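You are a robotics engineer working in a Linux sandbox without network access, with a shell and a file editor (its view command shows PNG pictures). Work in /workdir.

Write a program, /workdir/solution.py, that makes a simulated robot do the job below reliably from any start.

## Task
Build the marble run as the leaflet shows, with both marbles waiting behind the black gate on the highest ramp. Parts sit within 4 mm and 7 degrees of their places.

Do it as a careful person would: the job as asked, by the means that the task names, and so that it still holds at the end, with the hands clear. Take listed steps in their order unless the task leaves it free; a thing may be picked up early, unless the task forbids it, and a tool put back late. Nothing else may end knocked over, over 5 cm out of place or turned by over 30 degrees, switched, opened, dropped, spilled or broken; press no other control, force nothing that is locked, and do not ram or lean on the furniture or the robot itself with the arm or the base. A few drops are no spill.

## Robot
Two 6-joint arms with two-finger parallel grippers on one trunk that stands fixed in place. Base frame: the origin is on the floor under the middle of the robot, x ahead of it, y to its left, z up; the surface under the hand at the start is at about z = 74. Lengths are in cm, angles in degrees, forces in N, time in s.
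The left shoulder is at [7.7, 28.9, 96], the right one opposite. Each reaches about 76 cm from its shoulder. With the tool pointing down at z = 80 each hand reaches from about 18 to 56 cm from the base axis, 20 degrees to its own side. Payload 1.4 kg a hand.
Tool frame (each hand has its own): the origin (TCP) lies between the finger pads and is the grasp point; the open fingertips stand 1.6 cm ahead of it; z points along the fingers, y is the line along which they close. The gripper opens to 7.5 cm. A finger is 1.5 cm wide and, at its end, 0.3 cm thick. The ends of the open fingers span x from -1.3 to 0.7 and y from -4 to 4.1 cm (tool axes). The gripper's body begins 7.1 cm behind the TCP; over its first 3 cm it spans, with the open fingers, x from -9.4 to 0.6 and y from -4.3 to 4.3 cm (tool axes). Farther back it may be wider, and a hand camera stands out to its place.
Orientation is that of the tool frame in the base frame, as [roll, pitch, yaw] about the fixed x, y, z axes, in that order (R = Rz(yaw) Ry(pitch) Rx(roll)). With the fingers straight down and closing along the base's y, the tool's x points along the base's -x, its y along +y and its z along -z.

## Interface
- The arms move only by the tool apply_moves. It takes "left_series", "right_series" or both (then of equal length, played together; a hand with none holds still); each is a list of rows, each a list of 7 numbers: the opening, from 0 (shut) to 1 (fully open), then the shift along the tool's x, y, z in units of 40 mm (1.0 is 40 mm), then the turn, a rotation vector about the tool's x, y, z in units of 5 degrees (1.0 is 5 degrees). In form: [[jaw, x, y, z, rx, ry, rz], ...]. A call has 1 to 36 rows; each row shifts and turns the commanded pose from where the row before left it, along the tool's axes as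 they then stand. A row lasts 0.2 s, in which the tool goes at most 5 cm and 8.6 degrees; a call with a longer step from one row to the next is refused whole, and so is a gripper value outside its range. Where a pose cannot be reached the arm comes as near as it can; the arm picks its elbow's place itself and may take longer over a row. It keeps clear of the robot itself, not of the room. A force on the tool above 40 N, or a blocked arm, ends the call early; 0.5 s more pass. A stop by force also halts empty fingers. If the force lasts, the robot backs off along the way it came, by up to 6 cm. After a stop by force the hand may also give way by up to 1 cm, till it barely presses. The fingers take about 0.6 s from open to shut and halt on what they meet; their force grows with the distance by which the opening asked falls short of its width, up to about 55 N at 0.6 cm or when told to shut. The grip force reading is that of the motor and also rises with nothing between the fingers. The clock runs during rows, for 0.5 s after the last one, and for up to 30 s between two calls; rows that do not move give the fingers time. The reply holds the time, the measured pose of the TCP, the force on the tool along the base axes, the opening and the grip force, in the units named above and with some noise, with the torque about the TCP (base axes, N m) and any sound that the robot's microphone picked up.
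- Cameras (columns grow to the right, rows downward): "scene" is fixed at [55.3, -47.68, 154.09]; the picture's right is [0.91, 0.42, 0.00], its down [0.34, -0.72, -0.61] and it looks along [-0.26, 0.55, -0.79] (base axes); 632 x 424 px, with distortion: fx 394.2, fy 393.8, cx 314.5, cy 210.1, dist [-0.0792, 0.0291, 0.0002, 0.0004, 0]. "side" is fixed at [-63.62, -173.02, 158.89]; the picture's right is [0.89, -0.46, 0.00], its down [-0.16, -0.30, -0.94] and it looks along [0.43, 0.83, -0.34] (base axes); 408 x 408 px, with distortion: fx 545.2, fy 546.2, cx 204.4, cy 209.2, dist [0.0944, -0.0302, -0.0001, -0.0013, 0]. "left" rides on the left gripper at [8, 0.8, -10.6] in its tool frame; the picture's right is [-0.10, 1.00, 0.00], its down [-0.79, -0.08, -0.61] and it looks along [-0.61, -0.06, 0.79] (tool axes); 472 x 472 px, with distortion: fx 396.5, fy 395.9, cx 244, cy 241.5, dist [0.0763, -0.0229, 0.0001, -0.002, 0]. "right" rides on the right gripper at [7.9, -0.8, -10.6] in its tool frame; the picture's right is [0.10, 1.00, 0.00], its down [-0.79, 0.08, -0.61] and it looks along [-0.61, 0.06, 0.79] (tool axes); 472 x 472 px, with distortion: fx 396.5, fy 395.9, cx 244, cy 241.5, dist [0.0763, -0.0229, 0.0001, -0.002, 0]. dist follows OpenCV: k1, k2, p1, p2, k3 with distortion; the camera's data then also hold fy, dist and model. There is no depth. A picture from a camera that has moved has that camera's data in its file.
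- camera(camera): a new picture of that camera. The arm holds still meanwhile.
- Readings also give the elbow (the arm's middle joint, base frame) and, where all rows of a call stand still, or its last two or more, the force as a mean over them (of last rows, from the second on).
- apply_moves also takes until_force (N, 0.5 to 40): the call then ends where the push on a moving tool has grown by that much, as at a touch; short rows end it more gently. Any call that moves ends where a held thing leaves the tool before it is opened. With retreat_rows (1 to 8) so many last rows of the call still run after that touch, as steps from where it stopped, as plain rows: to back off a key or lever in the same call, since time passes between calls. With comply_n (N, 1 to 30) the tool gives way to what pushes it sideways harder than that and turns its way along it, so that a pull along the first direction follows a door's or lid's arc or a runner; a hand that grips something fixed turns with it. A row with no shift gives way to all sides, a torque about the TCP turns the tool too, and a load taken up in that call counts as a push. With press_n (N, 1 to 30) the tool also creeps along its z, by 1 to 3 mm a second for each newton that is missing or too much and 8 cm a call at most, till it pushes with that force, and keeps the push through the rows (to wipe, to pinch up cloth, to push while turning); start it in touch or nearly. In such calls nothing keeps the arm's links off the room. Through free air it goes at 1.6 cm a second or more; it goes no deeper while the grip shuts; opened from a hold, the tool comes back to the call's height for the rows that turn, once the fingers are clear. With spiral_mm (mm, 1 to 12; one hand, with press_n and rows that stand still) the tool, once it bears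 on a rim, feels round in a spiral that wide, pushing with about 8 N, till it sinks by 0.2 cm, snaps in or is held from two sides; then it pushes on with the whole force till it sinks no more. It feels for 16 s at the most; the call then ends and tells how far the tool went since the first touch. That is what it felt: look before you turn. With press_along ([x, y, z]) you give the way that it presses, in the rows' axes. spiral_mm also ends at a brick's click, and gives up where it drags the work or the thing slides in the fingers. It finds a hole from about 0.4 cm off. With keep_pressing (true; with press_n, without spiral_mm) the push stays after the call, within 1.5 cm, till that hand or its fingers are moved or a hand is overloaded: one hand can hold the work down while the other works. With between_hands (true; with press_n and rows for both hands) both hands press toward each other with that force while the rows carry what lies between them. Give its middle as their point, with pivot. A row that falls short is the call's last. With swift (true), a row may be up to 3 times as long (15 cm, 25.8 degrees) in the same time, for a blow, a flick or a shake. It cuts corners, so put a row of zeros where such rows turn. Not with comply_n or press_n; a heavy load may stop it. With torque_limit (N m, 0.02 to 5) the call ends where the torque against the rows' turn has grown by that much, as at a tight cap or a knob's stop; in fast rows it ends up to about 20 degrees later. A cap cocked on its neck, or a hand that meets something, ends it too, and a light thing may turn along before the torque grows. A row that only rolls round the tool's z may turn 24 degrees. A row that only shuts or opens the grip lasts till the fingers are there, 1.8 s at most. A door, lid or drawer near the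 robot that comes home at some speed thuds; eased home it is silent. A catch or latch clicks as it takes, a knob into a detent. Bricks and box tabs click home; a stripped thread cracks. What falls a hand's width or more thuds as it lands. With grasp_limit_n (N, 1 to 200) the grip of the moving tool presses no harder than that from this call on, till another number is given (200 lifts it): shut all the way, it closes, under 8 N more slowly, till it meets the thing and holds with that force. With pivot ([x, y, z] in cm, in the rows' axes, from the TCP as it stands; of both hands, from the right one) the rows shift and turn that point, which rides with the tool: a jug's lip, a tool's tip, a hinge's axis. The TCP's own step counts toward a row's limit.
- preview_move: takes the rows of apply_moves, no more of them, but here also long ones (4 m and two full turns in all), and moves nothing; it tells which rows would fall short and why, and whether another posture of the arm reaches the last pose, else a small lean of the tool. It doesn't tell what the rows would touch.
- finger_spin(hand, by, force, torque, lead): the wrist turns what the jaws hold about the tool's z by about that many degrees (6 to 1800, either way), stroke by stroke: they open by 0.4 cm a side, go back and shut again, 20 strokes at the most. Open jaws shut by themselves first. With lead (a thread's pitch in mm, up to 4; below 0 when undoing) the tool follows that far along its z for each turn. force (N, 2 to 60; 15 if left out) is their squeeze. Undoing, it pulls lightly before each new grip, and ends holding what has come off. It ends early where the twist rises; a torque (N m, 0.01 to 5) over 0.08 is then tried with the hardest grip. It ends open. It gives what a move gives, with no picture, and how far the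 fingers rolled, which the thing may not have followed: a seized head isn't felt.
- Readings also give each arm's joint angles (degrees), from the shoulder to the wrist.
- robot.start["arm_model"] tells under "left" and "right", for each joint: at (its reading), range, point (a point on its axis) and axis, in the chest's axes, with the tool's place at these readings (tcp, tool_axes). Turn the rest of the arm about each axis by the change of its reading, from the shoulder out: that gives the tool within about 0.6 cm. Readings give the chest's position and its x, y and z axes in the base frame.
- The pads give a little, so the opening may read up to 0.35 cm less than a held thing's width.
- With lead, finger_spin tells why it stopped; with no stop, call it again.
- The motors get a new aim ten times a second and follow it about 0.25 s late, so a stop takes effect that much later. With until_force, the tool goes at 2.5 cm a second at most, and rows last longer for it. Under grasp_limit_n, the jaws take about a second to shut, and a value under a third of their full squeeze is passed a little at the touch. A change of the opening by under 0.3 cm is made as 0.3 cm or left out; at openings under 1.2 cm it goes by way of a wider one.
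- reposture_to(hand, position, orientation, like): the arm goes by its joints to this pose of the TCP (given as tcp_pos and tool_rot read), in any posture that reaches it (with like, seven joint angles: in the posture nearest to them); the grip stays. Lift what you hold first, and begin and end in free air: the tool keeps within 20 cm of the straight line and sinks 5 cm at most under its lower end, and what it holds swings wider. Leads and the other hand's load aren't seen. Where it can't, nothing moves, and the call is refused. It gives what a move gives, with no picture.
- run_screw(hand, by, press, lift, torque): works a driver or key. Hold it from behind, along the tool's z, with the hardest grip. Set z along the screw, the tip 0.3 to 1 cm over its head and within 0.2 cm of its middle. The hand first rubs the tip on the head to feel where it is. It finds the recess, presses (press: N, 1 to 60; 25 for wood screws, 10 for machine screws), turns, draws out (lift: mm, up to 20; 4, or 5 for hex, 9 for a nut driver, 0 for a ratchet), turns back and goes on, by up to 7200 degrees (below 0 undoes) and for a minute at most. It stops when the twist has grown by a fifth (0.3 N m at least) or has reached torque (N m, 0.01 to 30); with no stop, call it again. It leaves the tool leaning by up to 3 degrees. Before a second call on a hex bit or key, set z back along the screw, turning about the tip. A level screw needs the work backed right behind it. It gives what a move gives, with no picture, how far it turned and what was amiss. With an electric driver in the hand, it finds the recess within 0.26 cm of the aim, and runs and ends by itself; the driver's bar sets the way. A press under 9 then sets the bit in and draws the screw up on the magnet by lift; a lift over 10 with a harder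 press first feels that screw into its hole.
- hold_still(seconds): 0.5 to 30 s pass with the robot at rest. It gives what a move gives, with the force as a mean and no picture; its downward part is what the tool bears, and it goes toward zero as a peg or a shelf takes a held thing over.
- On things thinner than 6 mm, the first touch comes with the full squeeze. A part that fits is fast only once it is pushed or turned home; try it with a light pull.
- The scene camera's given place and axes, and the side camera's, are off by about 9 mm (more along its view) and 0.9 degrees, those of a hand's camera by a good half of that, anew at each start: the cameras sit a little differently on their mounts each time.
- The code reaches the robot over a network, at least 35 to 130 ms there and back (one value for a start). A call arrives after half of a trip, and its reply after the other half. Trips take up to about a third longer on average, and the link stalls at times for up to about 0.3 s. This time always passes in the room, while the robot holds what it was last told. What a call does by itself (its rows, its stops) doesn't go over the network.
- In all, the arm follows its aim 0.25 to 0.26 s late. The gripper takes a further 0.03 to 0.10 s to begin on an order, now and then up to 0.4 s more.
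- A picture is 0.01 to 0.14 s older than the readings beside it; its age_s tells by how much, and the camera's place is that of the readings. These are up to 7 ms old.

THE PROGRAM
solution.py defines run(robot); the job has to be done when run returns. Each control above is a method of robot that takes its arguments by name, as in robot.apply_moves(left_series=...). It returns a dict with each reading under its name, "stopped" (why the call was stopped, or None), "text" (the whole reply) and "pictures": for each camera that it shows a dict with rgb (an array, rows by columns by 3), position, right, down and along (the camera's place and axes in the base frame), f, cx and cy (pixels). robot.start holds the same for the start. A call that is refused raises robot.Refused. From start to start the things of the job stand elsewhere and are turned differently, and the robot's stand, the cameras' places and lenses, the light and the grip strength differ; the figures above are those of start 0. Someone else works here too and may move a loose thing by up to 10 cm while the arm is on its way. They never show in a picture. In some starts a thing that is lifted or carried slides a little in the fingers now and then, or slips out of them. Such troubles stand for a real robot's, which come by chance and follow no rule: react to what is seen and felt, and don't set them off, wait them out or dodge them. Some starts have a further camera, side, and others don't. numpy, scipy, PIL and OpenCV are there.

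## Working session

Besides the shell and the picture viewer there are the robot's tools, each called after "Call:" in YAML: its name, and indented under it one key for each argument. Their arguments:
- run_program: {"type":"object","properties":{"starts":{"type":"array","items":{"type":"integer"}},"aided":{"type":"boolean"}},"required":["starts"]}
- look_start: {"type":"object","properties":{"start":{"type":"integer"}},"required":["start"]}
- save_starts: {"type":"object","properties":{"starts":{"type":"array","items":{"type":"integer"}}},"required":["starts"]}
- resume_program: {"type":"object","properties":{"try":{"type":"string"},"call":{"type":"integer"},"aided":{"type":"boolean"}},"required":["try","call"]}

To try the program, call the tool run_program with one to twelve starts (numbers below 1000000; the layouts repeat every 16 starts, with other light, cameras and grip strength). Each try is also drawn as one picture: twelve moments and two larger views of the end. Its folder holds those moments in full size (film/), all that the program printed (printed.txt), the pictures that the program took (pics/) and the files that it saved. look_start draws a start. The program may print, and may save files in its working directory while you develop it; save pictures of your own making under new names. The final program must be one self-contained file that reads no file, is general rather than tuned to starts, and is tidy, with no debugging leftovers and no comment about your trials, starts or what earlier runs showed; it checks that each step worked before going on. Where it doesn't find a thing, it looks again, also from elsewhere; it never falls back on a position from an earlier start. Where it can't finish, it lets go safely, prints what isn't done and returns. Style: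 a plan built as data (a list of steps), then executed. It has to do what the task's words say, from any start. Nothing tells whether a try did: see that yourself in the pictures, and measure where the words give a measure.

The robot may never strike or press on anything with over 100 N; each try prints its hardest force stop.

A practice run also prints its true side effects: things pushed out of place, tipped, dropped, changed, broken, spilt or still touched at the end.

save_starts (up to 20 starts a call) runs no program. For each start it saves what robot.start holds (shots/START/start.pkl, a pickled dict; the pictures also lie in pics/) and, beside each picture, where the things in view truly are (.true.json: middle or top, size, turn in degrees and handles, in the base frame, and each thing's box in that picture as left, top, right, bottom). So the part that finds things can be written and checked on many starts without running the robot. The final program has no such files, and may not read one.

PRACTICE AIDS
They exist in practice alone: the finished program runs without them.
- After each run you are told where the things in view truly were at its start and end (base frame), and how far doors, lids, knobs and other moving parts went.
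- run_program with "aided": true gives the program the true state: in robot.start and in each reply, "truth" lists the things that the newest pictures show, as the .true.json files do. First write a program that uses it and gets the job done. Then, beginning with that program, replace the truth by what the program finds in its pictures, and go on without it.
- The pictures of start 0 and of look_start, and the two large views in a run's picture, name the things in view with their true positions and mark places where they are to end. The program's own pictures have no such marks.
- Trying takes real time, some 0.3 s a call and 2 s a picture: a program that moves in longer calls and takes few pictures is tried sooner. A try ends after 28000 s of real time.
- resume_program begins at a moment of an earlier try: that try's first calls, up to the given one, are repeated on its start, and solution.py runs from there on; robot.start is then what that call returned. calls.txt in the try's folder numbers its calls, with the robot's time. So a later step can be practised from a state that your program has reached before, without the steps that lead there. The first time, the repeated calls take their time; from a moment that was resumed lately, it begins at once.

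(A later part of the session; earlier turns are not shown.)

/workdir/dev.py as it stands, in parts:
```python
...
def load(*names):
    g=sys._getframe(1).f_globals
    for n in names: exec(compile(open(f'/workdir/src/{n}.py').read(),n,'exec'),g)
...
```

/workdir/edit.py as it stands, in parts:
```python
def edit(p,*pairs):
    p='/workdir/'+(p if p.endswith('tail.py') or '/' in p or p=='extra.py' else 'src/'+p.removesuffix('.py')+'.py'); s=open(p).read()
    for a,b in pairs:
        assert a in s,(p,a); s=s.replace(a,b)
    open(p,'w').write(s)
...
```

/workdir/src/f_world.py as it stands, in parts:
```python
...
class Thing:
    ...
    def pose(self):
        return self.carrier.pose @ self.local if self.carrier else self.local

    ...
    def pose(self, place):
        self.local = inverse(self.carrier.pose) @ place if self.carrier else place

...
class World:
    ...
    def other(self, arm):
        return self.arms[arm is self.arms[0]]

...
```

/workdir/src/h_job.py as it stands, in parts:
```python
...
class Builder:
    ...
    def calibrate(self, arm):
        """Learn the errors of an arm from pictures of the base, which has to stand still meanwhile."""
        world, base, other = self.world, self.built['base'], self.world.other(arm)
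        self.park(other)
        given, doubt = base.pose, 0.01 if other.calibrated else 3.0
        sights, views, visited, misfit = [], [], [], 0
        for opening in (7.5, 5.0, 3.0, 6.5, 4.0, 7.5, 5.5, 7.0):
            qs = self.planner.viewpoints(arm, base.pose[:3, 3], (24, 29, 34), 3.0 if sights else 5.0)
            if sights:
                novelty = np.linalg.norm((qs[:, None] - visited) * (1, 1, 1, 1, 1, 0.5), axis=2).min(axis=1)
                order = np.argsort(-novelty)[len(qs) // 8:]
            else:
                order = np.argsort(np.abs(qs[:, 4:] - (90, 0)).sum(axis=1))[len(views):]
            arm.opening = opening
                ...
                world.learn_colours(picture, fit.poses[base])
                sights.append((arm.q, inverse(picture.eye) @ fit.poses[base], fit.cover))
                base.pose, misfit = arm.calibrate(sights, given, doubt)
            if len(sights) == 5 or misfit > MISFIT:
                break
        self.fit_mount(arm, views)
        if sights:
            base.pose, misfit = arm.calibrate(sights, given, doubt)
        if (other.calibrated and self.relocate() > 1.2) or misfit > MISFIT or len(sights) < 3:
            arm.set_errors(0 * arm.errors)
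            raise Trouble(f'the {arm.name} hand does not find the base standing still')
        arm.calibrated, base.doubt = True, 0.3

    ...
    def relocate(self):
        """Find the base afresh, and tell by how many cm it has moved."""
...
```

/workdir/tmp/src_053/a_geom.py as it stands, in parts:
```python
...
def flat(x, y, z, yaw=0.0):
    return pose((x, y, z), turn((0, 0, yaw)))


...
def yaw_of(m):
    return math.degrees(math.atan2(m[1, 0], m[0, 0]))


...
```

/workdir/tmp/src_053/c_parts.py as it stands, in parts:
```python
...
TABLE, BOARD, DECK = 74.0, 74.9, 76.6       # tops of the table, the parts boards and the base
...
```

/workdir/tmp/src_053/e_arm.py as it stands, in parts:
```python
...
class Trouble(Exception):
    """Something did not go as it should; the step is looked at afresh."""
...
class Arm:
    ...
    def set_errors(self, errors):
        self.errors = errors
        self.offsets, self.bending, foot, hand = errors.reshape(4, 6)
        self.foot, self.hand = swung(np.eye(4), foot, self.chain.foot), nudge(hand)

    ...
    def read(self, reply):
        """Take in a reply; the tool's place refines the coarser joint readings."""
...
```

View /workdir/tmp/m.png

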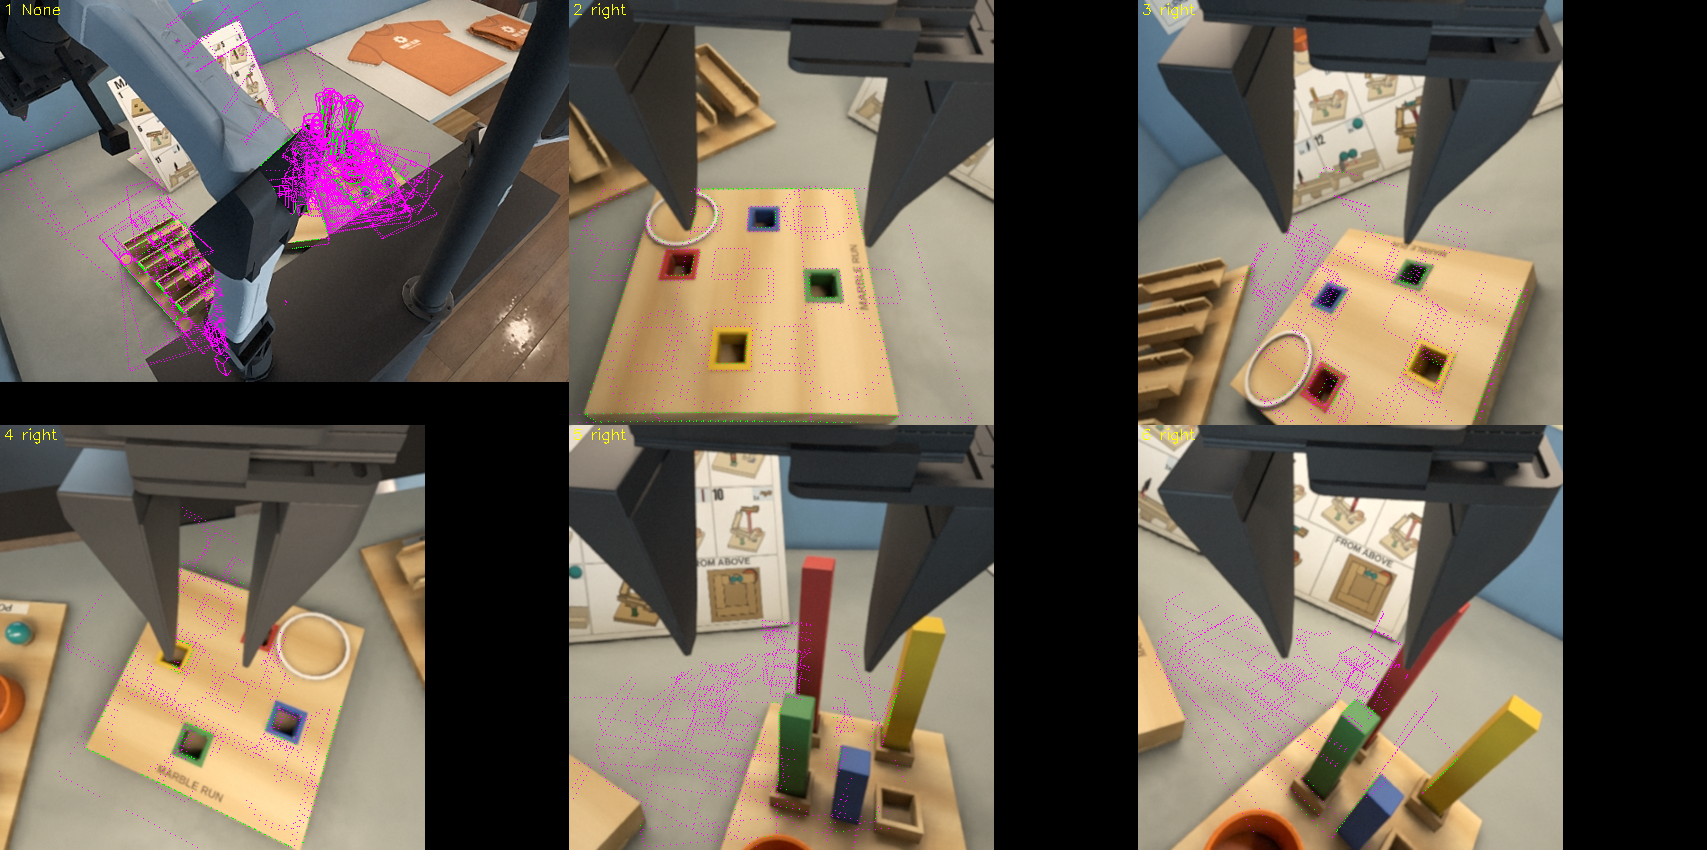

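```bash
cd /workdir && cat src/d_chain.py; grep -n "def calibrate" -A32 src/e_arm.py; grep -n "calib" extra.py; python3 - <<'E'
import pickle,numpy as np
from dev import *
D=pickle.load(open('runs/054_start229/dev.pkl','rb'))
for n in (1,2,3,4):
    S=D['shots'][n]
    print(n,S['arm'],[(t[0],np.round(t[1][:3,3],1).tolist(),round(float(np.degrees(np.arctan2(t[1][1,0],t[1][0,0]))))) for t in S['things'] if t[0] in('base','post board','ramp board','leaflet')])
    for f in S['fits']:
        if f['names'][0]=='base': p=f['poses'][0]; print('   ',round(f['match'],2),f['count'],np.round(p[:3,3],1),round(float(np.degrees(np.arctan2(p[1,0],p[0,0])))))
E
```

```text
# ---------------------------------------------------------------- kinematics

JOINTS = [0, 1, 3, 4, 5, 6]               # the six readings that belong to real joints
DOWN = np.diag([-1.0, 1.0, -1.0])


def about(axis, degrees):
    """Rotation matrices about one of the three axes."""
    angle = np.radians(degrees)
    i, j = (axis + 1) % 3, (axis + 2) % 3
    m = np.zeros(np.shape(angle) + (3, 3))
    m[..., axis, axis] = 1
    m[..., i, i] = m[..., j, j] = np.cos(angle)
    m[..., j, i] = np.sin(angle)
    m[..., i, j] = -np.sin(angle)
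    return m


class Chain:
    """An arm's geometry: a turning foot, three parallel joints, and a wrist that swings and rolls."""

    def __init__(self, model, chest):
        point = np.array(model['point'])[JOINTS] + chest
        at = np.array(model['at'])[JOINTS]
        self.limits = np.array(model['range'])[JOINTS].T
        self.hand = model['axis'][0][2]
        self.foot = np.r_[point[0, :2], point[1, 2]]
        heading = about(2, self.hand * at[0])
        upper, fore, wrist = np.diff(point[1:5], axis=0) @ heading
        down = about(1, at[1:4].sum())[:, 2]
        self.offset = (point[1] - point[0]) @ heading[:, 0]
        self.lengths = np.linalg.norm(upper), np.linalg.norm(fore), wrist @ down
        self.kink = math.degrees(math.atan2(fore[0], fore[2])) - at[1] - at[2]
        self.tip = np.zeros(3)
        bare = self.tool(at)
        self.tip = (model['tcp'] + np.asarray(chest) - bare[:3, 3]) @ bare[:3, :3]

    def links(self, q):
        """For joint angles: shoulder, elbow, wrist, hand pivot; the joints' axes; the tool's pose."""
        q = np.asarray(q, float)
        heading = about(2, self.hand * q[..., 0])
        pitches = np.cumsum(q[..., 1:4], axis=-1) + (0, self.kink, 0)
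        points = [self.foot + self.offset * heading[..., 0]]
        for i, length in enumerate(self.lengths):
            frame = heading @ about(1, pitches[..., i])
            points.append(points[-1] + length * frame[..., 2])
        axes = frame @ about(0, self.hand * (q[..., 4] - 90)) @ about(2, self.hand * q[..., 5])
        tool = np.zeros(q.shape[:-1] + (4, 4))
        tool[..., :3, :3], tool[..., :3, 3], tool[..., 3, 3] = axes, points[-1] + axes @ self.tip, 1
        pins = [self.hand * heading[..., 2], *[heading[..., 1]] * 3,
                self.hand * frame[..., 0], self.hand * axes[..., 2]]
        return np.stack(points, axis=-2), np.stack(pins, axis=-2), tool

    def tool(self, q):
        return self.links(q)[2]

    def slopes(self, q, point):
        """Shift (cm) and turn (degrees) of a point on the hand for one degree of each joint."""
        points, pins, _ = self.links(q)
        centres = np.r_[[self.foot], points, points[-1:]]
        return np.r_[np.radians(np.cross(pins, point - centres)).T, pins.T]

    def torques(self, q):
        """Roughly what the arm's own weight puts on each joint, in N m."""
        points, pins, tool = self.links(q)
        palm = tool[..., :3, 3] + tool[..., :3, :3] @ (-4, 0, -9)
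        shoulder, elbow, wrist, pivot = np.moveaxis(points, -2, 0)
        masses = [(1, 1.0, (shoulder + elbow) / 2), (2, 1.0, (elbow + wrist) / 2),
                  (3, 0.8, pivot), (5, 0.7, palm)]
        out = np.zeros(np.shape(q))
        for joint, centre in enumerate([shoulder, elbow, wrist, pivot, pivot], 1):
            lever = sum(kg * (place - centre) for last, kg, place in masses if last >= joint)
            out[..., joint] = 0.0981 * (pins[..., joint, :] * np.cross(lever, -EZ)).sum(axis=-1)
        return out

    def solve(self, tool):
        """Joint angles for tool poses, elbow up, and how many degrees they are from any limit."""
        upper, fore, wrist = self.lengths
        pivot = tool[..., :3, 3] - tool[..., :3, :3] @ self.tip - self.foot
        heading = np.degrees(np.arctan2(pivot[..., 1], pivot[..., 0]))
        m = about(2, -heading) @ tool[..., :3, :3]
        pitch = np.arctan2(m[..., 0, 2], m[..., 2, 2]) % (2 * np.pi)
        out = np.hypot(pivot[..., 0], pivot[..., 1]) - self.offset - wrist * np.sin(pitch)
        up = pivot[..., 2] - wrist * np.cos(pitch)
        stretch = (out ** 2 + up ** 2 - upper ** 2 - fore ** 2) / (2 * upper * fore)
        bend = np.arccos(np.clip(stretch, -1, 1))
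        lean = np.arctan2(out, up) - np.arctan2(fore * np.sin(bend), upper + fore * np.cos(bend))
        lean, bend, pitch = np.degrees([lean, bend, pitch])
        elbow = bend - self.kink
        q = np.stack([self.hand * heading, lean, elbow, pitch - lean - elbow,
                      90 - self.hand * np.degrees(np.arcsin(np.clip(m[..., 1, 2], -1, 1))),
                      self.hand * np.degrees(np.arctan2(m[..., 1, 0], m[..., 1, 1]))], axis=-1)
        return q, np.where(stretch < 1, self.room(q), -9)

    def room(self, q):
        """Degrees to the nearest limit: a joint's end, a straight elbow, or the hand over the foot."""
        room = np.minimum(q - self.limits[0], self.limits[1] - q).min(axis=-1)
        pitches = np.radians(np.cumsum(q[..., 1:4], axis=-1) + (0, self.kink, 0))
        out = self.offset + np.sin(pitches) @ self.lengths
        bend = np.radians(np.maximum(q[..., 2] + self.kink, 0))
        spare = (math.cos(math.radians(4)) - np.cos(bend / 2)) * sum(self.lengths[:2])
        return np.min([room, 3 * spare, 2 * (out - 4)], axis=0)
96:    def calibrate(self, sights, base, doubt):
97-        """Fit the errors to sights of the base: (reading, its pose to the camera, covariance).
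98-
99-        The base may stand about doubt cm off the given pose. Returns its fitted pose and the worst misfit.
100-        """
101-        qs, seens, covers = map(np.array, zip(*sights))
102-        whiten = inverse(np.linalg.cholesky(covers + np.diag([0.08] * 3 + [0.13] * 3) ** 2))
103-        centre = pose(base[:3, 3])
104-
105-        def placed(z):
106-            return swung(base, doubt * np.r_[z[:2], 0, 0, 0, z[2]], base[:3, 3])
107-
108-        def misses(z):
109-            self.set_errors(z[3:] * ERROR_SPREAD)
110-            off = inverse(centre) @ self.tool(qs) @ self.mount @ seens @ inverse(placed(z)) @ centre
111-            return np.r_[(whiten @ six_of(off)[..., None]).ravel(), z]
112-
113-        z = np.zeros(3 + len(ERROR_SPREAD))
114-        for _ in range(4):
115-            now = misses(z)
116-            slopes = np.array([misses(z + step) - now for step in 1e-3 * np.eye(len(z))]).T * 1e3
117-            z = z - np.linalg.lstsq(slopes, now, rcond=None)[0]
118-        return placed(z), np.linalg.norm(misses(z)[:-len(z)].reshape(-1, 6), axis=1).max()
119-
120-    def read(self, reply):
121-        """Take in a reply; the tool's place refines the coarser joint readings."""
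122-        q = np.array(reply[self.name + '_joint angles'])[JOINTS]
123-        place = self.chain.tool(q)[:3, 3]
124-        slopes = self.chain.slopes(q, place)[:3]
125-        off = np.array(reply[self.name + '_tcp_pos']) - place
126-        self.q = q + slopes.T @ np.linalg.solve(slopes @ slopes.T + 0.1 * np.eye(3), off)
127-        self.width = reply[self.name + '_grip_width']
128-
1 None []
    0.07 497 [ 28.6 -17.2  76.6] -25
    0.09 497 [ 30.4 -18.6  76.6] -117
    0.34 173 [35.6  1.8 76.6] 59
    0.08 497 [ 28.  -17.6  76.6] 59
    0.08 497 [ 36.3 -18.8  76.6] 61
    0.08 497 [ 30.2 -17.2  76.6] 70
    0.07 497 [ 32.3 -18.   76.6] 50
    0.08 497 [ 32.1 -17.8  76.6] -130
    0.1 497 [ 30.4 -18.6  76.6] 62
    0.24 237 [35.5  1.8 76.6] -120
    0.09 497 [ 38.7 -18.7  76.6] 120
    0.07 497 [ 27.9 -17.5  76.6] 150
    0.1 497 [ 33.5 -16.8  76.6] -2
    0.07 449 [ 37.4 -17.8  76.6] 46
2 right [('base', [35.5, 1.8, 76.6], -120), ('post board', [35.2, -25.4, 74.9], -103), ('ramp board', [35.3, 27.6, 74.9], -83), ('leaflet', [50.6, 1.0, 74.1], -74)]
    0.49 429 [35.1  4.9 76.4] -121
    0.82 410 [35.1  4.9 76.4] 59
    0.49 429 [35.1  4.9 76.4] -121
    0.49 429 [35.1  4.9 76.4] -31
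    0.49 429 [35.1  4.9 76.4] 149
    0.25 369 [30.4  7.7 76.3] 59
    0.23 414 [38.8  2.6 76.5] 149
3 right [('base', [47.6, -19.0, 76.6], -27), ('post board', [35.2, -25.4, 74.9], -103), ('ramp board', [35.3, 27.6, 74.9], -83), ('leaflet', [50.6, 1.0, 74.1], -74)]
    0.04 298 [ 46.8 -19.7  76.8] -27
    0.22 299 [ 45.5 -15.9  76.8] -27
    0.11 274 [ 45.4 -16.3  76.4] 65
    0.1 263 [ 52.7 -13.5  76.9] -121
    0.1 296 [ 45.4 -16.3  76.4] -115
    0.1 240 [ 53.2 -13.4  76.2] -118
    0.15 292 [ 45.7 -15.8  75.5] 153
4 right [('base', [47.6, -19.0, 76.6], -27), ('post board', [35.2, -25.4, 74.9], -103), ('ramp board', [35.3, 27.6, 74.9], -83), ('leaflet', [50.6, 1.0, 74.1], -74)]
    0.06 243 [ 49.2 -19.2  76.5] -27
    0.45 257 [ 50.6 -16.6  76.5] -25
    0.28 270 [ 50.9 -16.8  77.6] 155
    0.28 267 [ 50.9 -16.8  77.6] 65
    0.28 269 [ 50.9 -16.8  77.6] -115
    0.1 274 [ 54.1 -11.8  76.7] 154
    0.12 227 [48.6 -8.3 76.7] 63
```

```bash
cd /workdir && cat src/g_plan.py; cat runs/054_start229/pics/010_scene.json
```

```text
# ---------------------------------------------------------------- planning

LOOK_BACK = 7.0             # how far before a grasp the hand stops to look
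LIFT = 4.5                  # how far a part is first moved from where it stood
MEETING = ((22, -12, 99), (38, 12, 113))        # where one hand may pass a part to the other
HAND_OVER = 3.0             # what that costs, against grasps that are awkward or tight
# turn: which symmetry of the part is meant; away: the way by which the open hand comes and goes.
Hold = collections.namedtuple('Hold', 'arm grasp turn cost away', defaults=[backed])
Site = collections.namedtuple('Site', 'pose rise watch')        # watch: the point to keep in sight
PARKS = [np.array([*angles, 75, 90, 0.0]) for angles in (
    (-42, -38, 87), (-30, -35, 85), (5, -35, 85), (-15, -10, 65), (5, -10, 65))]


class Planner:
    """Chooses postures and paths that keep clear of everything known."""

    def __init__(self, world):
        self.world = world
        self.random = np.random.default_rng(0)
        self.failed = collections.Counter()
        self.slack = 0.0            # how much of the usual room round a grasp is done without

    def way(self, arm, goal, caution=1.0):
        """Legs of a joint path to a posture, each with its pace; None if there is none."""
        load = [dot for thing in self.world.carried(arm) for dot in apply(thing.local, thing.kind.dots)]
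        margin, opening = caution * (3.0 if arm.calibrated else 5.0), arm.width if load else arm.opening

        def clear(qs):
            return self.world.clearance(arm, qs, opening, (), load, self.world.other(arm).q)

        ends = np.array([arm.q, goal])
        at_ends, places = clear(ends), arm.tool(ends)[:, :3, 3]

        def leg(a, b):
            path = np.linspace(a, b, int(arm.lengths(np.linspace(a, b, 6)).sum() / 1.5) + 2)
            tcp = arm.tool(path)[:, :3, 3]
            if arm.chain.room(path).min() < min(2, arm.chain.room(ends).min() - 0.1):
                return None
            away = np.linalg.norm(tcp[:, None] - places, axis=2)
            need = np.minimum(at_ends, 0.7 * caution * at_ends) - 0.2 + 0.15 * caution * away
            need = np.minimum(need.min(axis=1), margin)
            if (clear(path[::4]) < need[::4]).any():
                return None
            gaps = clear(path)
            pace = np.clip(0.6 * ndimage.minimum_filter1d(gaps, 5), 0.9, 3.6)
            return (path, pace[1:]) if (gaps >= need).all() else None

        legs = {}
        for vias in itertools.islice(self.detours(arm, *ends), 120):
            stops = [tuple(q) for q in (arm.q, *vias, goal)]
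            for pair in zip(stops, stops[1:]):
                if pair not in legs:
                    legs[pair] = leg(*pair)
                if legs[pair] is None:
                    break
            else:
                qs = [q for a, b in zip(stops, stops[1:]) for q in np.linspace(a, b, 10)[1:]]
                if not (arm.wary and any(arm.refused(qs, opening))):
                    return [legs[pair] for pair in zip(stops, stops[1:])]
        return None

    def detours(self, arm, start, goal):
        """Lists of postures to pass through, the plainest first."""
        def higher(q):
            tool = arm.tool(q)
            straight, room = arm.joints_for(np.array([raised(tool, 6), backed(tool, 6), raised(tool, 13)]))
            return [*straight[room > 3], *(q - np.eye(6)[1] * lift for lift in (12, 25, 40))]

        yield []
        firsts, lasts = higher(start), higher(goal)
        for via in lasts + firsts + PARKS:
            yield [via]
        yield from sorted(itertools.product(firsts, lasts), key=lambda two: np.abs(two[0] - start).sum()
                          + np.abs(two[1] - goal).sum())
        yield from itertools.product(firsts[:1], PARKS, lasts[:1])
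        while True:
            first, last = (vias[self.random.integers(len(vias))] for vias in (firsts, lasts))
            middle = (first + last) / 2 + self.random.normal(size=6) * (20, 15, 15, 15, 20, 25)
            yield [first, middle - np.eye(6)[1] * 10, last][self.random.integers(2):]

    def viewpoints(self, arm, point, distances, margin, slopes=(15, 30, 45)):
        """Postures from which the hand's camera looks down at a point, the steepest first."""
        eyes = []
        for slope, distance, side, roll in itertools.product(
                slopes, distances, range(0, 360, 30), range(-60, 61, 30)):
            axes = turn(EZ * side) @ turn(EY * (180 - slope)) @ turn(EZ * (roll + 90))
            eyes.append(pose(point - distance * axes[:, 2], axes @ turn(-13 * EX)))
        qs, room = arm.joints_for(np.array(eyes) @ inverse(arm.mount))
        qs = qs[(room > 5) & (np.abs(qs[:, 4] - 90) < 45)]
        return qs[self.world.clearance(arm, qs, 7.5) > margin] if len(qs) else qs

    def side_views(self, arm, thing, foot, ray, seated):
        """Postures, the best first, from which an arm sees across a ray what the other one holds.

        They leave that one room to go on to the posture seated.
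        """
        world, other = self.world, thing.carrier
        qs = self.viewpoints(arm, foot, (20, 26, 32), 3.0, (15, 30, 45, 60, 72))
        if not len(qs):
            return qs
        eyes = (arm.tool(qs) @ arm.mount)[:, :3, 3]
        along = np.abs(unit(foot - eyes) @ ray)
        hidden = sum(world.screened(eyes, point, [thing], [other]) for point in (foot, thing.centre)) / 2
        costs = along ** 2 + 1.5 * hidden + np.linalg.norm(foot - eyes, axis=1) / 60 + (eyes - foot)[:, 2] / 100
        gaps = np.minimum(*(world.clearance(arm, qs, 7.5, partner=q) for q in (other.q, seated)))
        usable = (along < 0.8) & (hidden < 0.7) & (gaps > 4)
        return qs[usable][np.argsort(costs[usable])]

    def park(self, arm, eye):
        """The resting posture that hides the least of the table from the scene camera."""
        table = np.array(list(itertools.product(range(20, 66, 5), range(-45, 46, 5), [TABLE + 3])))
        rays = unit(table - eye)

        def hidden(q):
            tool = arm.tool(q)
            to = np.r_[arm.balls(q), apply(tool, [(-3, 0, -8), (-1, 0, -2)])] - eye
            return (((to ** 2).sum(axis=1) - (rays @ to.T) ** 2) < 6 ** 2).any(axis=1).sum()

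        return min(PARKS, key=lambda q: hidden(q) + 0.1 * q[0])

    @staticmethod
    def awkward(arm, qs, room):
        """A cost for postures near a limit, with a bent wrist, or with the camera looking level."""
        tools = arm.tool(qs)
        tilt = np.degrees(np.arccos(np.clip(-tools[..., 2, 2], -1, 1)))
        gaze = (tools @ arm.mount)[..., 2, 2]
        return (np.maximum(9 - room, 0) / 5 + np.abs(qs[..., 4] - 90) / 150 + np.abs(qs[..., 5]) / 500
                + tilt / 100 + 2 * np.maximum(gaze + 0.6, 0))

    def holds(self, arm, thing, grasps, site, taken=False):
        """The best way, for each grasp, in which an arm can take a part from a site or leave it there.

        A grasp never comes out quite as planned, so less is asked of one that is already taken.
        """
        best, (place, rise, watch) = {}, site
        least_room, least_gap = (0.8, 0.05 - self.slack) if taken else (2.5, 0.2 - self.slack)
        jaws = {(grasp.width, grasp.opening) for grasp in grasps}
        for away, (width, opening) in itertools.product((withdrawn, raised, eased), jaws):
            pairs = [(i, same) for i, grasp in enumerate(grasps) for same in thing.kind.same
                     if grasp.opening == opening and i not in best]
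            if not pairs:
                continue
            tools = place @ np.array([same @ grasps[i].tool for i, same in pairs])
            qs, room = arm.joints_for(np.stack([tools, away(tools, 3), away(tools, LOOK_BACK),
                                                raised(tools, rise / 2), raised(tools, rise)], axis=1))
            room = room.min(axis=1)
            able = np.flatnonzero((room > least_room) & ((tools[:, 2, 2] < -0.7) | (away is withdrawn)))
            if len(able):
                able = able[self.world.clearance(arm, qs[able, 0], opening, [thing]) > least_gap]
            if not len(able):
                continue
            gaps = self.world.clearance(arm, qs[able].reshape(-1, 6), opening, [thing])
            gaps = (gaps.reshape(-1, 5) - (0, 0.1, 0.3, 0.1, 0.2)).min(axis=1)
            for narrow in (width, (width + opening) / 2):
                gaps = np.minimum(gaps, self.world.clearance(arm, qs[able, 0], narrow, [thing]))
            costs = self.awkward(arm, qs[able, 0], room[able]) + 2 * np.maximum(1.2 - gaps, 0)
            costs += 1.5 * self.world.screened((tools[able] @ arm.mount)[:, :3, 3], watch, [thing])
            costs += [self.failed[self.key(arm, tool)] for tool in tools[able]]
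            for cost, gap_left, k in sorted(zip(costs, gaps, able)):
                i, same = pairs[k]
                way = [*np.linspace(arm.aim, qs[k, 2], 5), *qs[k, 1::-1]]
                if gap_left > least_gap and i not in best:
                    if not (self.world.daring and arm.refused(way, opening)[-1]):
                        best[i] = Hold(arm, grasps[i], same, cost, away)
        return best

    def opening(self, arm, grasp, thing, path):
        """The widest opening that leaves the fingers as much room outside as toward the part."""
        def room(opening):
            return self.world.clearance(arm, path, opening, [thing], (), self.world.other(arm).q).min()

        least = room(grasp.opening) - 0.05
        for opening in np.minimum(grasp.opening + np.array([2.0, 1.4, 0.8, 0.4]), 7.5):
            if room(opening) > min(least, (opening - grasp.width) / 2 - 0.2):
                return opening
        return grasp.opening

    def resting_site(self, thing, near):
        """A free place near a point where a held part can be laid down, and the hand's way off.

        If the part cannot be laid as it rests by itself, it is let go just over the ground as it hangs.
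        """
        world, arm, kind = self.world, thing.carrier, thing.kind
        grasp, (base,) = arm.grasp._replace(tool=inverse(thing.local)), world.named('base')
        hanging = pose(axes=turn(180 * EX)) @ thing.local
        hanging = raised(hanging, max(-apply(hanging, kind.corners)[:, 2].min(), 2))
        spots = sorted(itertools.product(range(29, 55, 5), range(-40, 41, 5)),
                       key=lambda spot: np.linalg.norm(spot - near[:2]))
        for rests, room in ((kind.rests, 3.0), (kind.rests, 1.2), ([hanging], 1.2)):
            for rest, spot, yaw in itertools.product(rests, spots, range(0, 360, 45)):
                place = flat(*spot, world.ground(np.r_[spot, 0])[1] + 0.3, yaw) @ rest
                level = {world.ground(corner) for corner in apply(place, kind.box.corners)}
                dots = apply(raised(place, room), kind.dots)[None]
                if (len(level) == 1 and (base, DECK) not in level
                        and world.distances(dots, np.zeros(1), [thing]) > room):
                    hold = self.holds(arm, thing, [grasp], Site(place, LIFT, place[:3, 3])).get(0)
                    if hold:
                        return place @ hold.turn, hold.away
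        raise Trouble(f'no place to lay the {thing.name} down')

    def takes(self, thing):
        """The ways, the best first, in which a hand can take a loose part with all the usual room."""
        self.slack, self.world.daring = 0.0, 0.0
        site = Site(thing.pose, thing.kind.lift, thing.centre)
        holds = [hold for arm in self.world.arms for hold in self.holds(arm, thing, thing.kind.grasps, site).values()]
        return sorted((hold for hold in holds if hold.cost < 5), key=lambda hold: hold.cost + hold.grasp.cost)

    def cornered(self, marble):
        """Whether a marble lies so near the robot's platform that neither hand can get round it."""
        return STAND[0].distance(marble.centre + 8 * EZ) < 8 and not self.takes(marble)

    def courses(self, marble):
        """Headings and distances by which a marble would roll into the open, the best first."""
        found = []
        for heading, distance in itertools.product(range(-80, 81, 10), (3, 5, 7, 9)):
            course = apply(flat(*marble.centre, heading), np.outer(np.linspace(0, distance, 6), EX))
            gaps = np.min([thing.kind.distance(apply(inverse(thing.pose), course - 0.7 * EZ))
                           for thing in self.world.things if thing is not marble], axis=0)
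            room = min(gaps[-1], STAND[0].distance(course[-1] + 8 * EZ) - 2.5)
            if room > 2.5 and gaps[1:].min() > MARBLE:
                found.append((0.1 * distance - room, heading, distance))
        return [course[1:] for course in sorted(found)]

    def stroke(self, post, marble):
        """Poses, about a marble's place, in which a held post comes behind it, pushes it, and leaves."""
        clearance, arm, kind = self.world.clearance, post.carrier, post.kind
        spot, load = pose(marble.centre), apply(post.local, kind.dots)
        for (heading, distance), tip, lean in itertools.product(
                self.courses(marble), (0, 15, -15), (35, -35, 50, -50, 20, -20, 60, -60, 0)):
            leaning = pose(axes=turn(tip * EY) @ turn(lean * EX)) @ pose((kind.corners[:, 2].max() - 0.8) * EZ)
            leaning = raised(leaning, 0.5 - MARBLE - apply(leaning, kind.corners)[:, 2].min())
            start, end = (flat(0, 0, 0, heading) @ pose((x - MARBLE - 1) * EX) @ leaning for x in (-0.9, distance))
            places = np.array([backed(start, -5), start, end, backed(end, -5)])
            for same in kind.same if STAND[0].distance(apply(spot @ places, kind.dots)).min() > 1.1 else ():
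                qs, room = arm.joints_for(spot @ places @ same @ inverse(post.local))
                path = np.concatenate([np.linspace(a, b, 4) for a, b in zip(qs, qs[1:])])
                if (room.min() > 4 and clearance(arm, path, arm.width, [marble]).min() > 0.8
                        and clearance(arm, path, arm.width, [marble], load).min() > 0.3):
                    return places @ same
        return None

    @staticmethod
    def key(arm, tool):
        """Grasps that come from about the same side count as one when they fail."""
        return arm.name, *np.rint(tool[:3, :2].ravel() * 1.5), *np.rint(tool[:3, 3] / 8)

    @functools.lru_cache(None)
    def offers(self, arm):
        """Postures in which an arm can hold a part out to the other, and to which it then backs off."""
        tools = np.tile(np.eye(4), (12000, 1, 1))
        tools[:, :3, :3] = Rotation.random(len(tools), self.random).as_matrix()
        tools[:, :3, 3] = self.random.uniform(*MEETING, (len(tools), 3))
        qs, room = arm.joints_for(np.stack([tools, backed(tools, LOOK_BACK)], axis=1))
        return qs[(room.min(axis=1) > 6) & (tools[:, 2, 2] < 0.2)][:600]

    @staticmethod
    def backdrop(arm, tools):
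        """A cost for tool poses whose camera sees what is held against anything but the table."""
        eyes = (tools @ arm.mount)[:, :3, 3]
        rays = unit(tools[:, :3, 3] - eyes)
        spots = eyes + rays * (eyes[:, 2:] - TABLE) / np.maximum(-rays[:, 2:], 0.05)
        return ramp_up(np.abs(spots[:, :2] - (47, 0)) - (17, 32), 0, 12).max(axis=1)

    def hand_overs(self, giver, grasp, thing, wanted):
        """Those of the wanted grasps by which the other hand can take over: index, hold, postures."""
        taker, kind = self.world.other(giver), thing.kind
        offers, dark = self.offers(giver), 4 if thing.name == 'gate' else 0.5
        tools, body = giver.tool(offers[:, 0]), hand_shape(grasp.opening, False)
        strain = self.awkward(giver, offers[:, 0], giver.chain.room(offers[:, 0]))
        strain += dark * self.backdrop(giver, tools)
        for i, same in itertools.product(wanted, kind.same[::len(kind.same) // 40 + 1]):
            second = kind.grasps[i]
            across = inverse(grasp.tool) @ same @ second.tool
            dots, radii = hand_dots(second.opening)
            dots = apply(np.array([across, backed(across, 3), pose((0, 0, 3)) @ across]), dots)
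            gap_left = np.inf
            for solid in body.solids[::-1]:
                gap_left = min(gap_left, (solid.distance(dots) - radii).min())
                if gap_left < 0.4:
                    break
            else:
                takes = tools @ across
                qs, room = taker.joints_for(np.stack([takes, backed(takes, LOOK_BACK)], axis=1))
                room = room.min(axis=1)
                costs = strain + self.awkward(taker, qs[:, 0], room) + 2 * dark * self.backdrop(taker, takes)
                order = [k for k in np.argsort(costs + 99 * (room < 7))[:12] if room[k] > 7]
                costs[order] += [4 * self.failed[self.key(taker, takes[k])] for k in order]
                order.sort(key=lambda k: costs[k])
                if order:
                    eye = (backed(across, 4) @ taker.mount)[:3, 3]
                    beyond = eye + 2 * (apply(inverse(grasp.tool), kind.dots) - eye)
                    cost = (costs[order[0]] / 4 + HAND_OVER + max(1.5 - gap_left, 0)
                            + dark * body.hides(eye, beyond).mean())
                    yield i, Hold(taker, second, same, cost), list(zip(offers[order], qs[order]))

    def meeting(self, first, hold, thing, postures):
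        """The first of the giver's postures at which both arms keep clear of all else."""
        clearance, load = self.world.clearance, apply(inverse(first.grasp.tool), thing.kind.dots)
        for (offer, retreat), reaches in postures:
            apart = np.linalg.norm(hold.arm.balls(reaches)[:, :, None] - first.arm.balls(offer), axis=3)
            if ((apart - BALL_RADII - BALL_RADII[:, None]).min() > 2
                    and clearance(first.arm, offer[None], first.grasp.opening, [thing], load) > 3
                    and clearance(first.arm, retreat[None], 7.5, [thing]) > 1.5
                    and clearance(hold.arm, reaches, hold.grasp.opening, [thing]).min() > 3
                    and clearance(hold.arm, reaches[1:], hold.grasp.opening, [thing], partner=offer) > 1):
                return offer
        return None

    def choose(self, things, seat):
        """The first of some parts that can be brought to a seat, and how; with less room if need be."""
        for (self.slack, self.world.daring), thing in itertools.product(((0, 0), (0.4, 0), (0.4, 1.3)), things):
            actions = self.route(thing, seat)
            if actions:
                return thing, actions
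        return None, None

    def route(self, thing, seat):
        """The cheapest actions that bring a part to its seat: (verb, hold, the giver's posture)."""
        queue, count = [], itertools.count()
        usable = [grasp for grasp in thing.kind.grasps if self.slack or grasp.cost < TRICKY]
        ends = {arm: self.holds(arm, thing, usable, seat) for arm in self.world.arms}
        least = {arm: min((end.cost + end.grasp.cost for end in found.values()), default=np.inf)
                 for arm, found in ends.items()}

        def push(estimate, *entry):
            if estimate < np.inf:
                heapq.heappush(queue, (estimate, next(count), *entry))

        def reached(cost, hold, end, actions):
            if end:
                push(cost + end.cost + end.grasp.cost, 'done', cost, end, [*actions, ('put', end, None)], None)
            push(cost + HAND_OVER + 0.5 + least[self.world.other(hold.arm)], 'once', cost, hold, actions, None)
            if len(actions) < 2:
                push(cost + 2 * HAND_OVER + 3 + least[hold.arm], 'twice', cost, hold, actions, None)

        if thing.carrier in self.world.arms:
            arm = thing.carrier
            grasp = arm.grasp._replace(tool=inverse(thing.local))
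            reached(0, Hold(arm, grasp, None, 0), self.holds(arm, thing, [grasp], seat, True).get(0), [])
        else:
            site = Site(thing.pose, thing.kind.lift, thing.centre)
            for arm in self.world.arms:
                for i, hold in self.holds(arm, thing, usable, site).items():
                    reached(hold.cost + 0.5 * hold.grasp.cost, hold, ends[arm].get(i), [('take', hold, None)])
        effort, passed = 0, set()
        while queue and effort < 30000:
            _, _, verb, cost, hold, actions, extra = heapq.heappop(queue)
            other = self.world.other(hold.arm)
            if verb == 'done':
                return actions
            if verb == 'pass':
                first, i, postures = extra
                offer = None if (hold.arm, i) in passed else self.meeting(first, hold, thing, postures)
                if offer is not None:
                    passed.add((hold.arm, i))
                    reached(cost, hold, ends[hold.arm].get(i), [*actions, ('pass', hold, offer)])
            else:
                wanted = ends[other] if verb == 'once' else range(len(usable))
                effort += len(wanted)
                for i, second, postures in self.hand_overs(hold.arm, hold.grasp, thing, wanted):
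                    end = ends[other].get(i)
                    rest = end.cost + end.grasp.cost if end else HAND_OVER + least[hold.arm]
                    push(cost + second.cost + rest, 'pass', cost + second.cost, second, actions, (hold, i, postures))
        return None
{"position": [-14.88, 41.27, 150.24], "right": [-0.6321, -0.7749, 0.0], "down": [-0.5597, 0.4565, -0.6917], "along": [0.536, -0.4372, -0.7222], "f": 459.3, "cx": 314.5, "cy": 210.1, "fy": 458.8, "dist": [-0.0792, 0.0291, 0.0002, 0.0004, 0], "model": "radial", "age_s": 0.047}
```

```bash
cd /workdir && grep -n "ERROR_SPREAD" -B1 -A3 src/e_arm.py | head -30; grep -n "def leaflet" -A14 src/c_parts.py; grep -n "leaflet" src/*.py | cut -c1-150; cat > tmp/l1.py <<'E'
import pickle,glob,json,re,numpy as np,collections
from dev import *
T={}
for n in range(16):
    for f in glob.glob(f'shots/{n}/pics/*.true.json')+glob.glob(f'shots/{n}/*.true.json'):
        J=json.load(open(f))
        for t in (J if isinstance(J,list) else J.get('things',[])):
            if 'leaflet' in t.get('name',''): T[n]=t
print(list(T.values())[:1], sorted(T))
for run in sorted(glob.glob('runs/05[0134]_start*')):
    try: D=pickle.load(open(run+'/dev.pkl','rb'))
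    except Exception: continue
    n=int(run.split('start')[1])%16
    L=[t for t in D['end'] if t[0]=='leaflet']
    print(run[5:],n,[(np.round(t[1][:2,3]).tolist(),round(float(np.degrees(np.arctan2(t[1][1,0],t[1][0,0]))))) for t in L], T.get(n,{}).get('middle'),T.get(n,{}).get('turn'))
E
python3 -c "exec(open('tmp/l1.py').read())"
```

```text
27-NIMBLE = np.array([0.12, 0.12, 0.12, 0.6, 0.6, 1.5])        # how gladly a joint is used to trim
28:ERROR_SPREAD = np.array([[2.0] * 6,                             # joint offsets
29-                         [1e-3, 0.15, 0.2, 0.4, 0.8, 0.5],      # bending for each N m
30-                         [1.2, 1.2, 0.7, 0.5, 0.5, 0.5],        # pose of the arm's foot
31-                         [0.2, 0.2, 0.2, 1.0, 1.0, 1.0]]).ravel()   # pose of the hand
--
45-        self.slack, self.stiction = np.ones((2, 2, 6))  # learnt factors on friction, down and up
46:        self.set_errors(np.zeros(len(ERROR_SPREAD)))
47-        self.read(start)
48-        self.mount = inverse(self.chain.tool(self.q)) @ Picture(start['pictures'][name]).eye
49-        self.opening, self.calibrated, self.grasp = self.width, False, None
--
108-        def misses(z):
109:            self.set_errors(z[3:] * ERROR_SPREAD)
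110-            off = inverse(centre) @ self.tool(qs) @ self.mount @ seens @ inverse(placed(z)) @ centre
111-            return np.r_[(whiten @ six_of(off)[..., None]).ravel(), z]
112-
113:        z = np.zeros(3 + len(ERROR_SPREAD))
114-        for _ in range(4):
115-            now = misses(z)
116-            slopes = np.array([misses(z + step) - now for step in 1e-3 * np.eye(len(z))]).T * 1e3
src/c_parts.py:189:def make_leaflet():
src/c_parts.py:277:    return {'base': make_base(), 'leaflet': make_leaflet(),
src/f_world.py:4:            'ramp board': (24, 58, 10, 46), 'leaflet': (48, 86, -25, 25)}
src/f_world.py:13:GOOD_MATCH = collections.defaultdict(lambda: 0.45, {'ramp': 0.56, 'leaflet': 0.25, 'base': 0.4,
src/f_world.py:293:            if thing.name in FIXTURES and thing.name != 'leaflet':
src/f_world.py:352:            if (thing.name in PARTS) == (other.name in PARTS) or other.name == 'leaflet':
src/h_job.py:1:# ---------------------------------------------------------------- the leaflet as data
src/h_job.py:473:            raise Trouble(f'the {thing.name} does not sit as the leaflet shows')
[{'name': 'marble run leaflet', 'centre': [66.9, 4.3, 87.3], 'size': [42.0, 19.3, 26.5], 'yaw': -95.0, 'tilt': 0, 'foot_top_z': [74.0, 100.5], 'box': [47, 268, 380, 457]}] [0, 1, 4, 7, 9, 10, 11, 12, 13, 15]
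050_start160 0 [([60.0, 7.0], -95)] None None
050_start161 1 [([63.0, 7.0], -108)] None None
050_start162 2 [([67.0, -4.0], -83)] None None
050_start163 3 [([76.0, 5.0], -96)] None None
050_start167 7 [([61.0, -12.0], -91)] None None
050_start168 8 [([67.0, 0.0], -79)] None None
050_start170 10 [([56.0, -23.0], -101)] None None
051_start169 9 [([61.0, -1.0], -79)] None None
051_start180 4 [([65.0, -17.0], -77)] None None
051_start181 5 [([62.0, -0.0], -79)] None None
051_start182 6 [([69.0, -9.0], -98)] None None
051_start187 11 [([62.0, -12.0], -87)] None None
051_start188 12 [([61.0, -9.0], -73)] None None
051_start189 13 [([65.0, -9.0], -77)] None None
051_start190 14 [([72.0, 4.0], -77)] None None
051_start191 15 [([64.0, 2.0], -89)] None None
053_start192 0 [([61.0, 6.0], -95)] None None
053_start193 1 [([64.0, -24.0], -90)] None None
053_start194 2 [([67.0, -4.0], -83)] None None
053_start195 3 [([76.0, 6.0], -96)] None None
053_start199 7 [([61.0, -10.0], -90)] None None
053_start200 8 [([67.0, 0.0], -79)] None None
053_start202 10 [([60.0, -6.0], -105)] None None
053_start207 15 [([64.0, 3.0], -88)] None None
053_start223 15 [([63.0, -25.0], -87)] None None
054_start227 3 [([74.0, -12.0], -96)] None None
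054_start228 4 [([66.0, -14.0], -90)] None None
054_start229 5 [([51.0, 1.0], -74)] None None
054_start230 6 [([69.0, -10.0], -98)] None None
054_start233 9 [([61.0, -0.0], -78)] None None
054_start235 11 [([68.0, -8.0], -90)] None None
054_start236 12 [([61.0, -7.0], -72)] None None
054_start237 13 [([65.0, -10.0], -78)] None None
054_start238 14 [([72.0, 4.0], -78)] None None
```

```bash
cd /workdir && cat > tmp/e55.py <<'E'
from edit import *
edit('h_job',
("""        given, doubt = base.pose, 0.01 if other.calibrated else 3.0
""","""        given, doubt = flat(*base.pose[:2, 3], DECK, yaw_of(base.pose)), 0.01 if other.calibrated else 3.0
"""),
("""        if (other.calibrated and self.relocate() > 1.2) or misfit > MISFIT or len(sights) < 3:
            arm.set_errors(0 * arm.errors)
            raise Trouble(f'the {arm.name} hand does not find the base standing still')
""","""        failed = misfit > MISFIT or len(sights) < 3
        if failed:
            base.pose = given
            arm.set_errors(0 * arm.errors)
        if (failed or other.calibrated) and self.relocate() > 1.2 or failed:
            arm.set_errors(0 * arm.errors)
            raise Trouble(f'the {arm.name} hand does not find the base where it seemed to be')
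"""))
E
sed -n 1,20p edit.py; sed -n 186,200p src/c_parts.py; ./st 054; ./lg 054_start227 | sed -n 1,70p; python3 - <<'E'
import pickle,glob,numpy as np
D=pickle.load(open('/workdir/runs/054_start230/dev.pkl','rb')); print(D.keys()); print(D['shots'][20].keys())
E
```

```text
def edit(p,*pairs):
    p='/workdir/'+(p if p.endswith('tail.py') or '/' in p or p=='extra.py' else 'src/'+p.removesuffix('.py')+'.py'); s=open(p).read()
    for a,b in pairs:
        assert a in s,(p,a); s=s.replace(a,b)
    open(p,'w').write(s)
def between(p,a,b,new):
    p='/workdir/src/'+p.replace('src/','').removesuffix('.py')+'.py'; s=open(p).read(); i=s.index(a); j=s.index(b,i) if b else len(s); open(p,'w').write(s[:i]+new+s[j:])
    return kind


def make_leaflet():
    sheet = block((-21, 21), (0, 0.2), (0, 29.7), pose(axes=turn((-26.8, 0, 0))))
    return Kind(Shape([sheet], 'white', 1.2), step=1.5,
                solids=[sheet, Solid(np.r_[sheet.corners, [(-15, 19.3, 0), (15, 19.3, 0)]])])


def make_post(colour):
    half = POSTS[colour] / 2
    holds = [*grasps((0, 0, half - 1.3), EY, -EZ, range(-100, 101, 10), 2.0, gap=1.6),
             *grasps((0, 0, max(half - 4.5, 0)), EY, -EZ, range(-120, 121, 15), 2.0, gap=1.6, cost=1.0),
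             *grasps((0, 0, half - 1.3), EY, -EZ, (-100, -75, 75, 100), 2.0, gap=1.6, depth=1.2, cost=1.0)]
    # The hand's camera is to see the post's foot, and not from above, where its tilt does not show.
054_start227 tries: cup:2 blue:2 green:5 gate:3 | troubles 2 stops 0 forget 1 [817c 359p 184s] end, robot time 1341.8 
054_start228 tries: | troubles 1 stops 0 forget 0 [447c 166p 117s] end, robot time 1007.1 
054_start229 tries: | troubles 3 stops 0 forget 0 [49c 20p 88s] end, robot time 182.8 MB 1
054_start230 tries: gate:2 | troubles 0 stops 0 forget 0 [462c 175p 108s] end, robot time 969.5 M
054_start233 tries: red:2 | troubles 0 stops 0 forget 0 [475c 180p 139s] end, robot time 1040.2 
054_start235 tries: cup:2 | troubles 0 stops 0 forget 0 [501c 194p 118s] end, robot time 1014.5 
054_start236 tries: cup:2 r-red:2 gate:2 | troubles 0 stops 0 forget 2 [606c 237p 194s] end, robot time 1338.4 
054_start237 tries: yellow:3 | troubles 0 stops 0 forget 0 [489c 190p 121s] end, robot time 997.2 M
054_start238 tries: r-blue:3 red:3 gate:7 | troubles 0 stops 0 forget 0 [746c 339p 214s] end, robot time 1322.1 
[43c 15p 24s] WORK cup
[43c 15p 33s] route cup [46.39 -21.18 76.32] ['take right 2.8 [-.5 . 2.] [.7 . -.7]', 'put right 2.8 [-.5 . 2.] [.7 . -.7]']
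[47c 16p 34s] loose cup [46.44 -21.13 76.16] .68/163 [-. -. . -. -. .]
[49c 17p 35s] loose cup [46.44 -21.13 76.2] .64/167 [. -. -. .01 . .01]
[51c 17p 35s] grip right 0 5.73
[53c 18p 35s] held by right .61/134 [-.06 -.01 -.02 .05 .52 -.08]
[53c 18p 35s] WORK cup
[53c 18p 36s] route cup [46.42 -21.1 80.55] ['put right 2.9 [-.6 . 2.] [.7 . -.7]']
[57c 19p 37s] side views 7 ray [.75 .61 -.27] [-. 28. 16.] [-. 23. 23.]
[70c 27p 39s] lined up h 1.14 [-.01 .01 .49 .05 .36] bias [.16 .2 .02] 
[75c 29p 40s] pressed to -.58: h -.09 F [-3.6 -2.4 .6] slid [.01 -.15 -.48] 
[75c 29p 40s] entered h -.09 off 1.66 
[75c 29p 40s] TROUBLE the cup has slid off beside its seat
[77c 29p 40s] grip right 0 5.73
[77c 29p 40s] WORK cup
[77c 29p 41s] route cup [53.63 15.66 81.06] ['put right 2.9 [-1.9 1.1 2.] [.6 -.4 -.7]']
[81c 30p 42s] side views 7 ray [.88 .4 -.26] [-26. 15. 10.] [-26. 15. 10.]
[100c 42p 45s] lined up h 1.56 [-.01 -.02 .67 .68 .69] bias [.08 .08 -.04] 
[105c 44p 45s] pressed to -.58: h .03 F [-7.3 -7.2 -.9] slid [.33 -.49 -.02] 
[105c 44p 45s] entered h .03 off .16 
[108c 44p 46s] grip right 7.5 7.5
[110c 45p 46s] CHECK cup right .67/263/0.4 .62/157/0.9 .62/157/0.9 [.11 . .07 .1 -.11 -.] 
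[110c 45p 46s] WORK blue post
[110c 45p 46s] route blue post [54.15 -28.05 77.81] None
[110c 45p 47s] route blue post [54.15 -28.05 77.81] None
[150c 45p 48s] route blue post [54.15 -28.05 77.81] None
[153c 46p 48s] loose blue post [54.05 -28.23 77.7] .77/82 [.05 -. .04 -.33 -.54 -.17]
[155c 47p 49s] loose blue post [54.07 -28.24 77.72] .83/81 [.03 .01 .04 .17 -.81 -.28]
[161c 47p 49s] grip right 0 1.9
[163c 48p 49s] held by right .84/83 [.03 .01 -.12 -.01 -.18 .22]
[167c 48p 50s] grip right 5.6 5.62
[168c 48p 50s] forget blue post [34.07 .06 77.29]
[168c 48p 50s] TROUBLE no direct way to bring a blue post to its place
[168c 48p 50s] WORK blue post
[169c 48p 50s] resync right
[172c 49p 52s] route blue post [34.21 -.15 76.91] ['take left 1.0 [-.4 . 2.] [.5 . -.9]', 'put left 1.1 [-.4 . 2.] [.5 . -.9]']
[174c 50p 52s] loose blue post [34.12 -.16 76.97] .93/138 [-.09 -. .07 -.27 .56 .2]
[176c 51p 52s] loose blue post [34.07 -.22 76.99] .88/138 [-.05 -.06 .01 -.11 .53 -.21]
[178c 51p 52s] grip left 0 1.92
[180c 52p 52s] held by left .87/97 [-.08 -. .02 -.1 -.06 .25]
[180c 52p 52s] WORK blue post
[180c 52p 53s] route blue post [33.86 -.14 81.11] ['put left 1.1 [-.5 . 2.] [.5 -. -.9]']
[193c 58p 54s] lined up h 2.73 [-.01 .04 -.16 .56 .01] bias [. -. -.] 
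[197c 59p 54s] pressed to 1.10: h 1.88 F [1.3 -.3 -.2] slid [. . -.] 
[197c 59p 54s] entered h 1.88 off .02 
[199c 60p 55s] side views 14 ray [.67 -.38 -.64] [-12. -21. 8.] [-15. -26. 10.]
[223c 76p 58s] lined up h 2.55 [.01 -.01 .06 -.08 .01] bias [-.06 .02 .06] 
[228c 78p 59s] pressed to 1.10: h 1.15 F [2.3 -1.3 -1.4] slid [. . -.] 
[232c 80p 59s] pressed to -.40: h .03 F [1.9 -1.5 .3] slid [. . -.] 
[232c 80p 59s] entered h .03 off .04 
[234c 80p 59s] grip left 5.6 5.62
[236c 81p 59s] CHECK blue post right .85/270/0.4 .76/93/0.7 .77/93/0.7 [-.01 .01 . .03 -.04 .3] 
[236c 81p 59s] WORK ramp on the blue post
[236c 81p 60s] route ramp [57.1 31.5 78.54] None
[236c 81p 60s] route ramp [50.69 31.18 78.52] ['take left 2.6 [2. . 3.4] [-.5 . -.9]', 'put left 1.3 [2. . 3.4] [-.5 . -.9]']
[238c 82p 61s] loose ramp [50.54 31.5 78.67] .83/388 [-.02 -.1 .1 .23 .33 .17]
[241c 83p 62s] loose ramp [50.64 31.48 78.65] .76/384 [-. .02 -.02 .29 .43 .07]
[246c 83p 62s] grip left 0 3.73
[248c 84p 62s] held by left .67/324 [-.04 -.01 -.01 -.15 -.05 -.21]
[248c 84p 62s] WORK ramp on the blue post
[248c 84p 62s] route ramp [50.57 31.51 82.9] ['put left 1.4 [2. -. 3.3] [-.5 . -.9]']
[251c 85p 63s] side views 17 ray [.76 -.41 -.5] [-. -28. 16.] [-. -28. 16.]
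[269c 97p 65s] lined up h 2.65 [. -.03 -.38 -.05 -.14] bias [-.05 -.06 .07] 
[274c 99p 65s] pressed to 1.10: h 1.01 F [.1 .9 -.5] slid [-.01 .01 -.04] 
[278c 101p 66s] pressed to -.40: h .10 F [-1.2 .6 -.3] slid [-.01 .01 -.04] 
[278c 101p 66s] entered h .10 off .04 
[280c 101p 66s] grip left 7.1 7.14
[282c 102p 66s] CHECK ramp on the blue post right .76/502/0.5 .81/378/1.0 .81/380/1.0 [.04 .07 .22 -1.06 -.52 .09] 
[282c 102p 66s] WORK green post
[282c 102p 66s] route green post [54.01 -20.74 79.67] ['take right 3.1 [-.6 . .4] [.9 . -.5]', 'put right 2.3 [-.6 . .4] [.9 . -.5]']
dict_keys(['shots', 'end', 'truth', 'states', 'start', 'sends', 'exp'])
dict_keys(['data', 'arm', 'eye', 'truth', 'call', 'fits', 'state', 'arms', 'things'])
```

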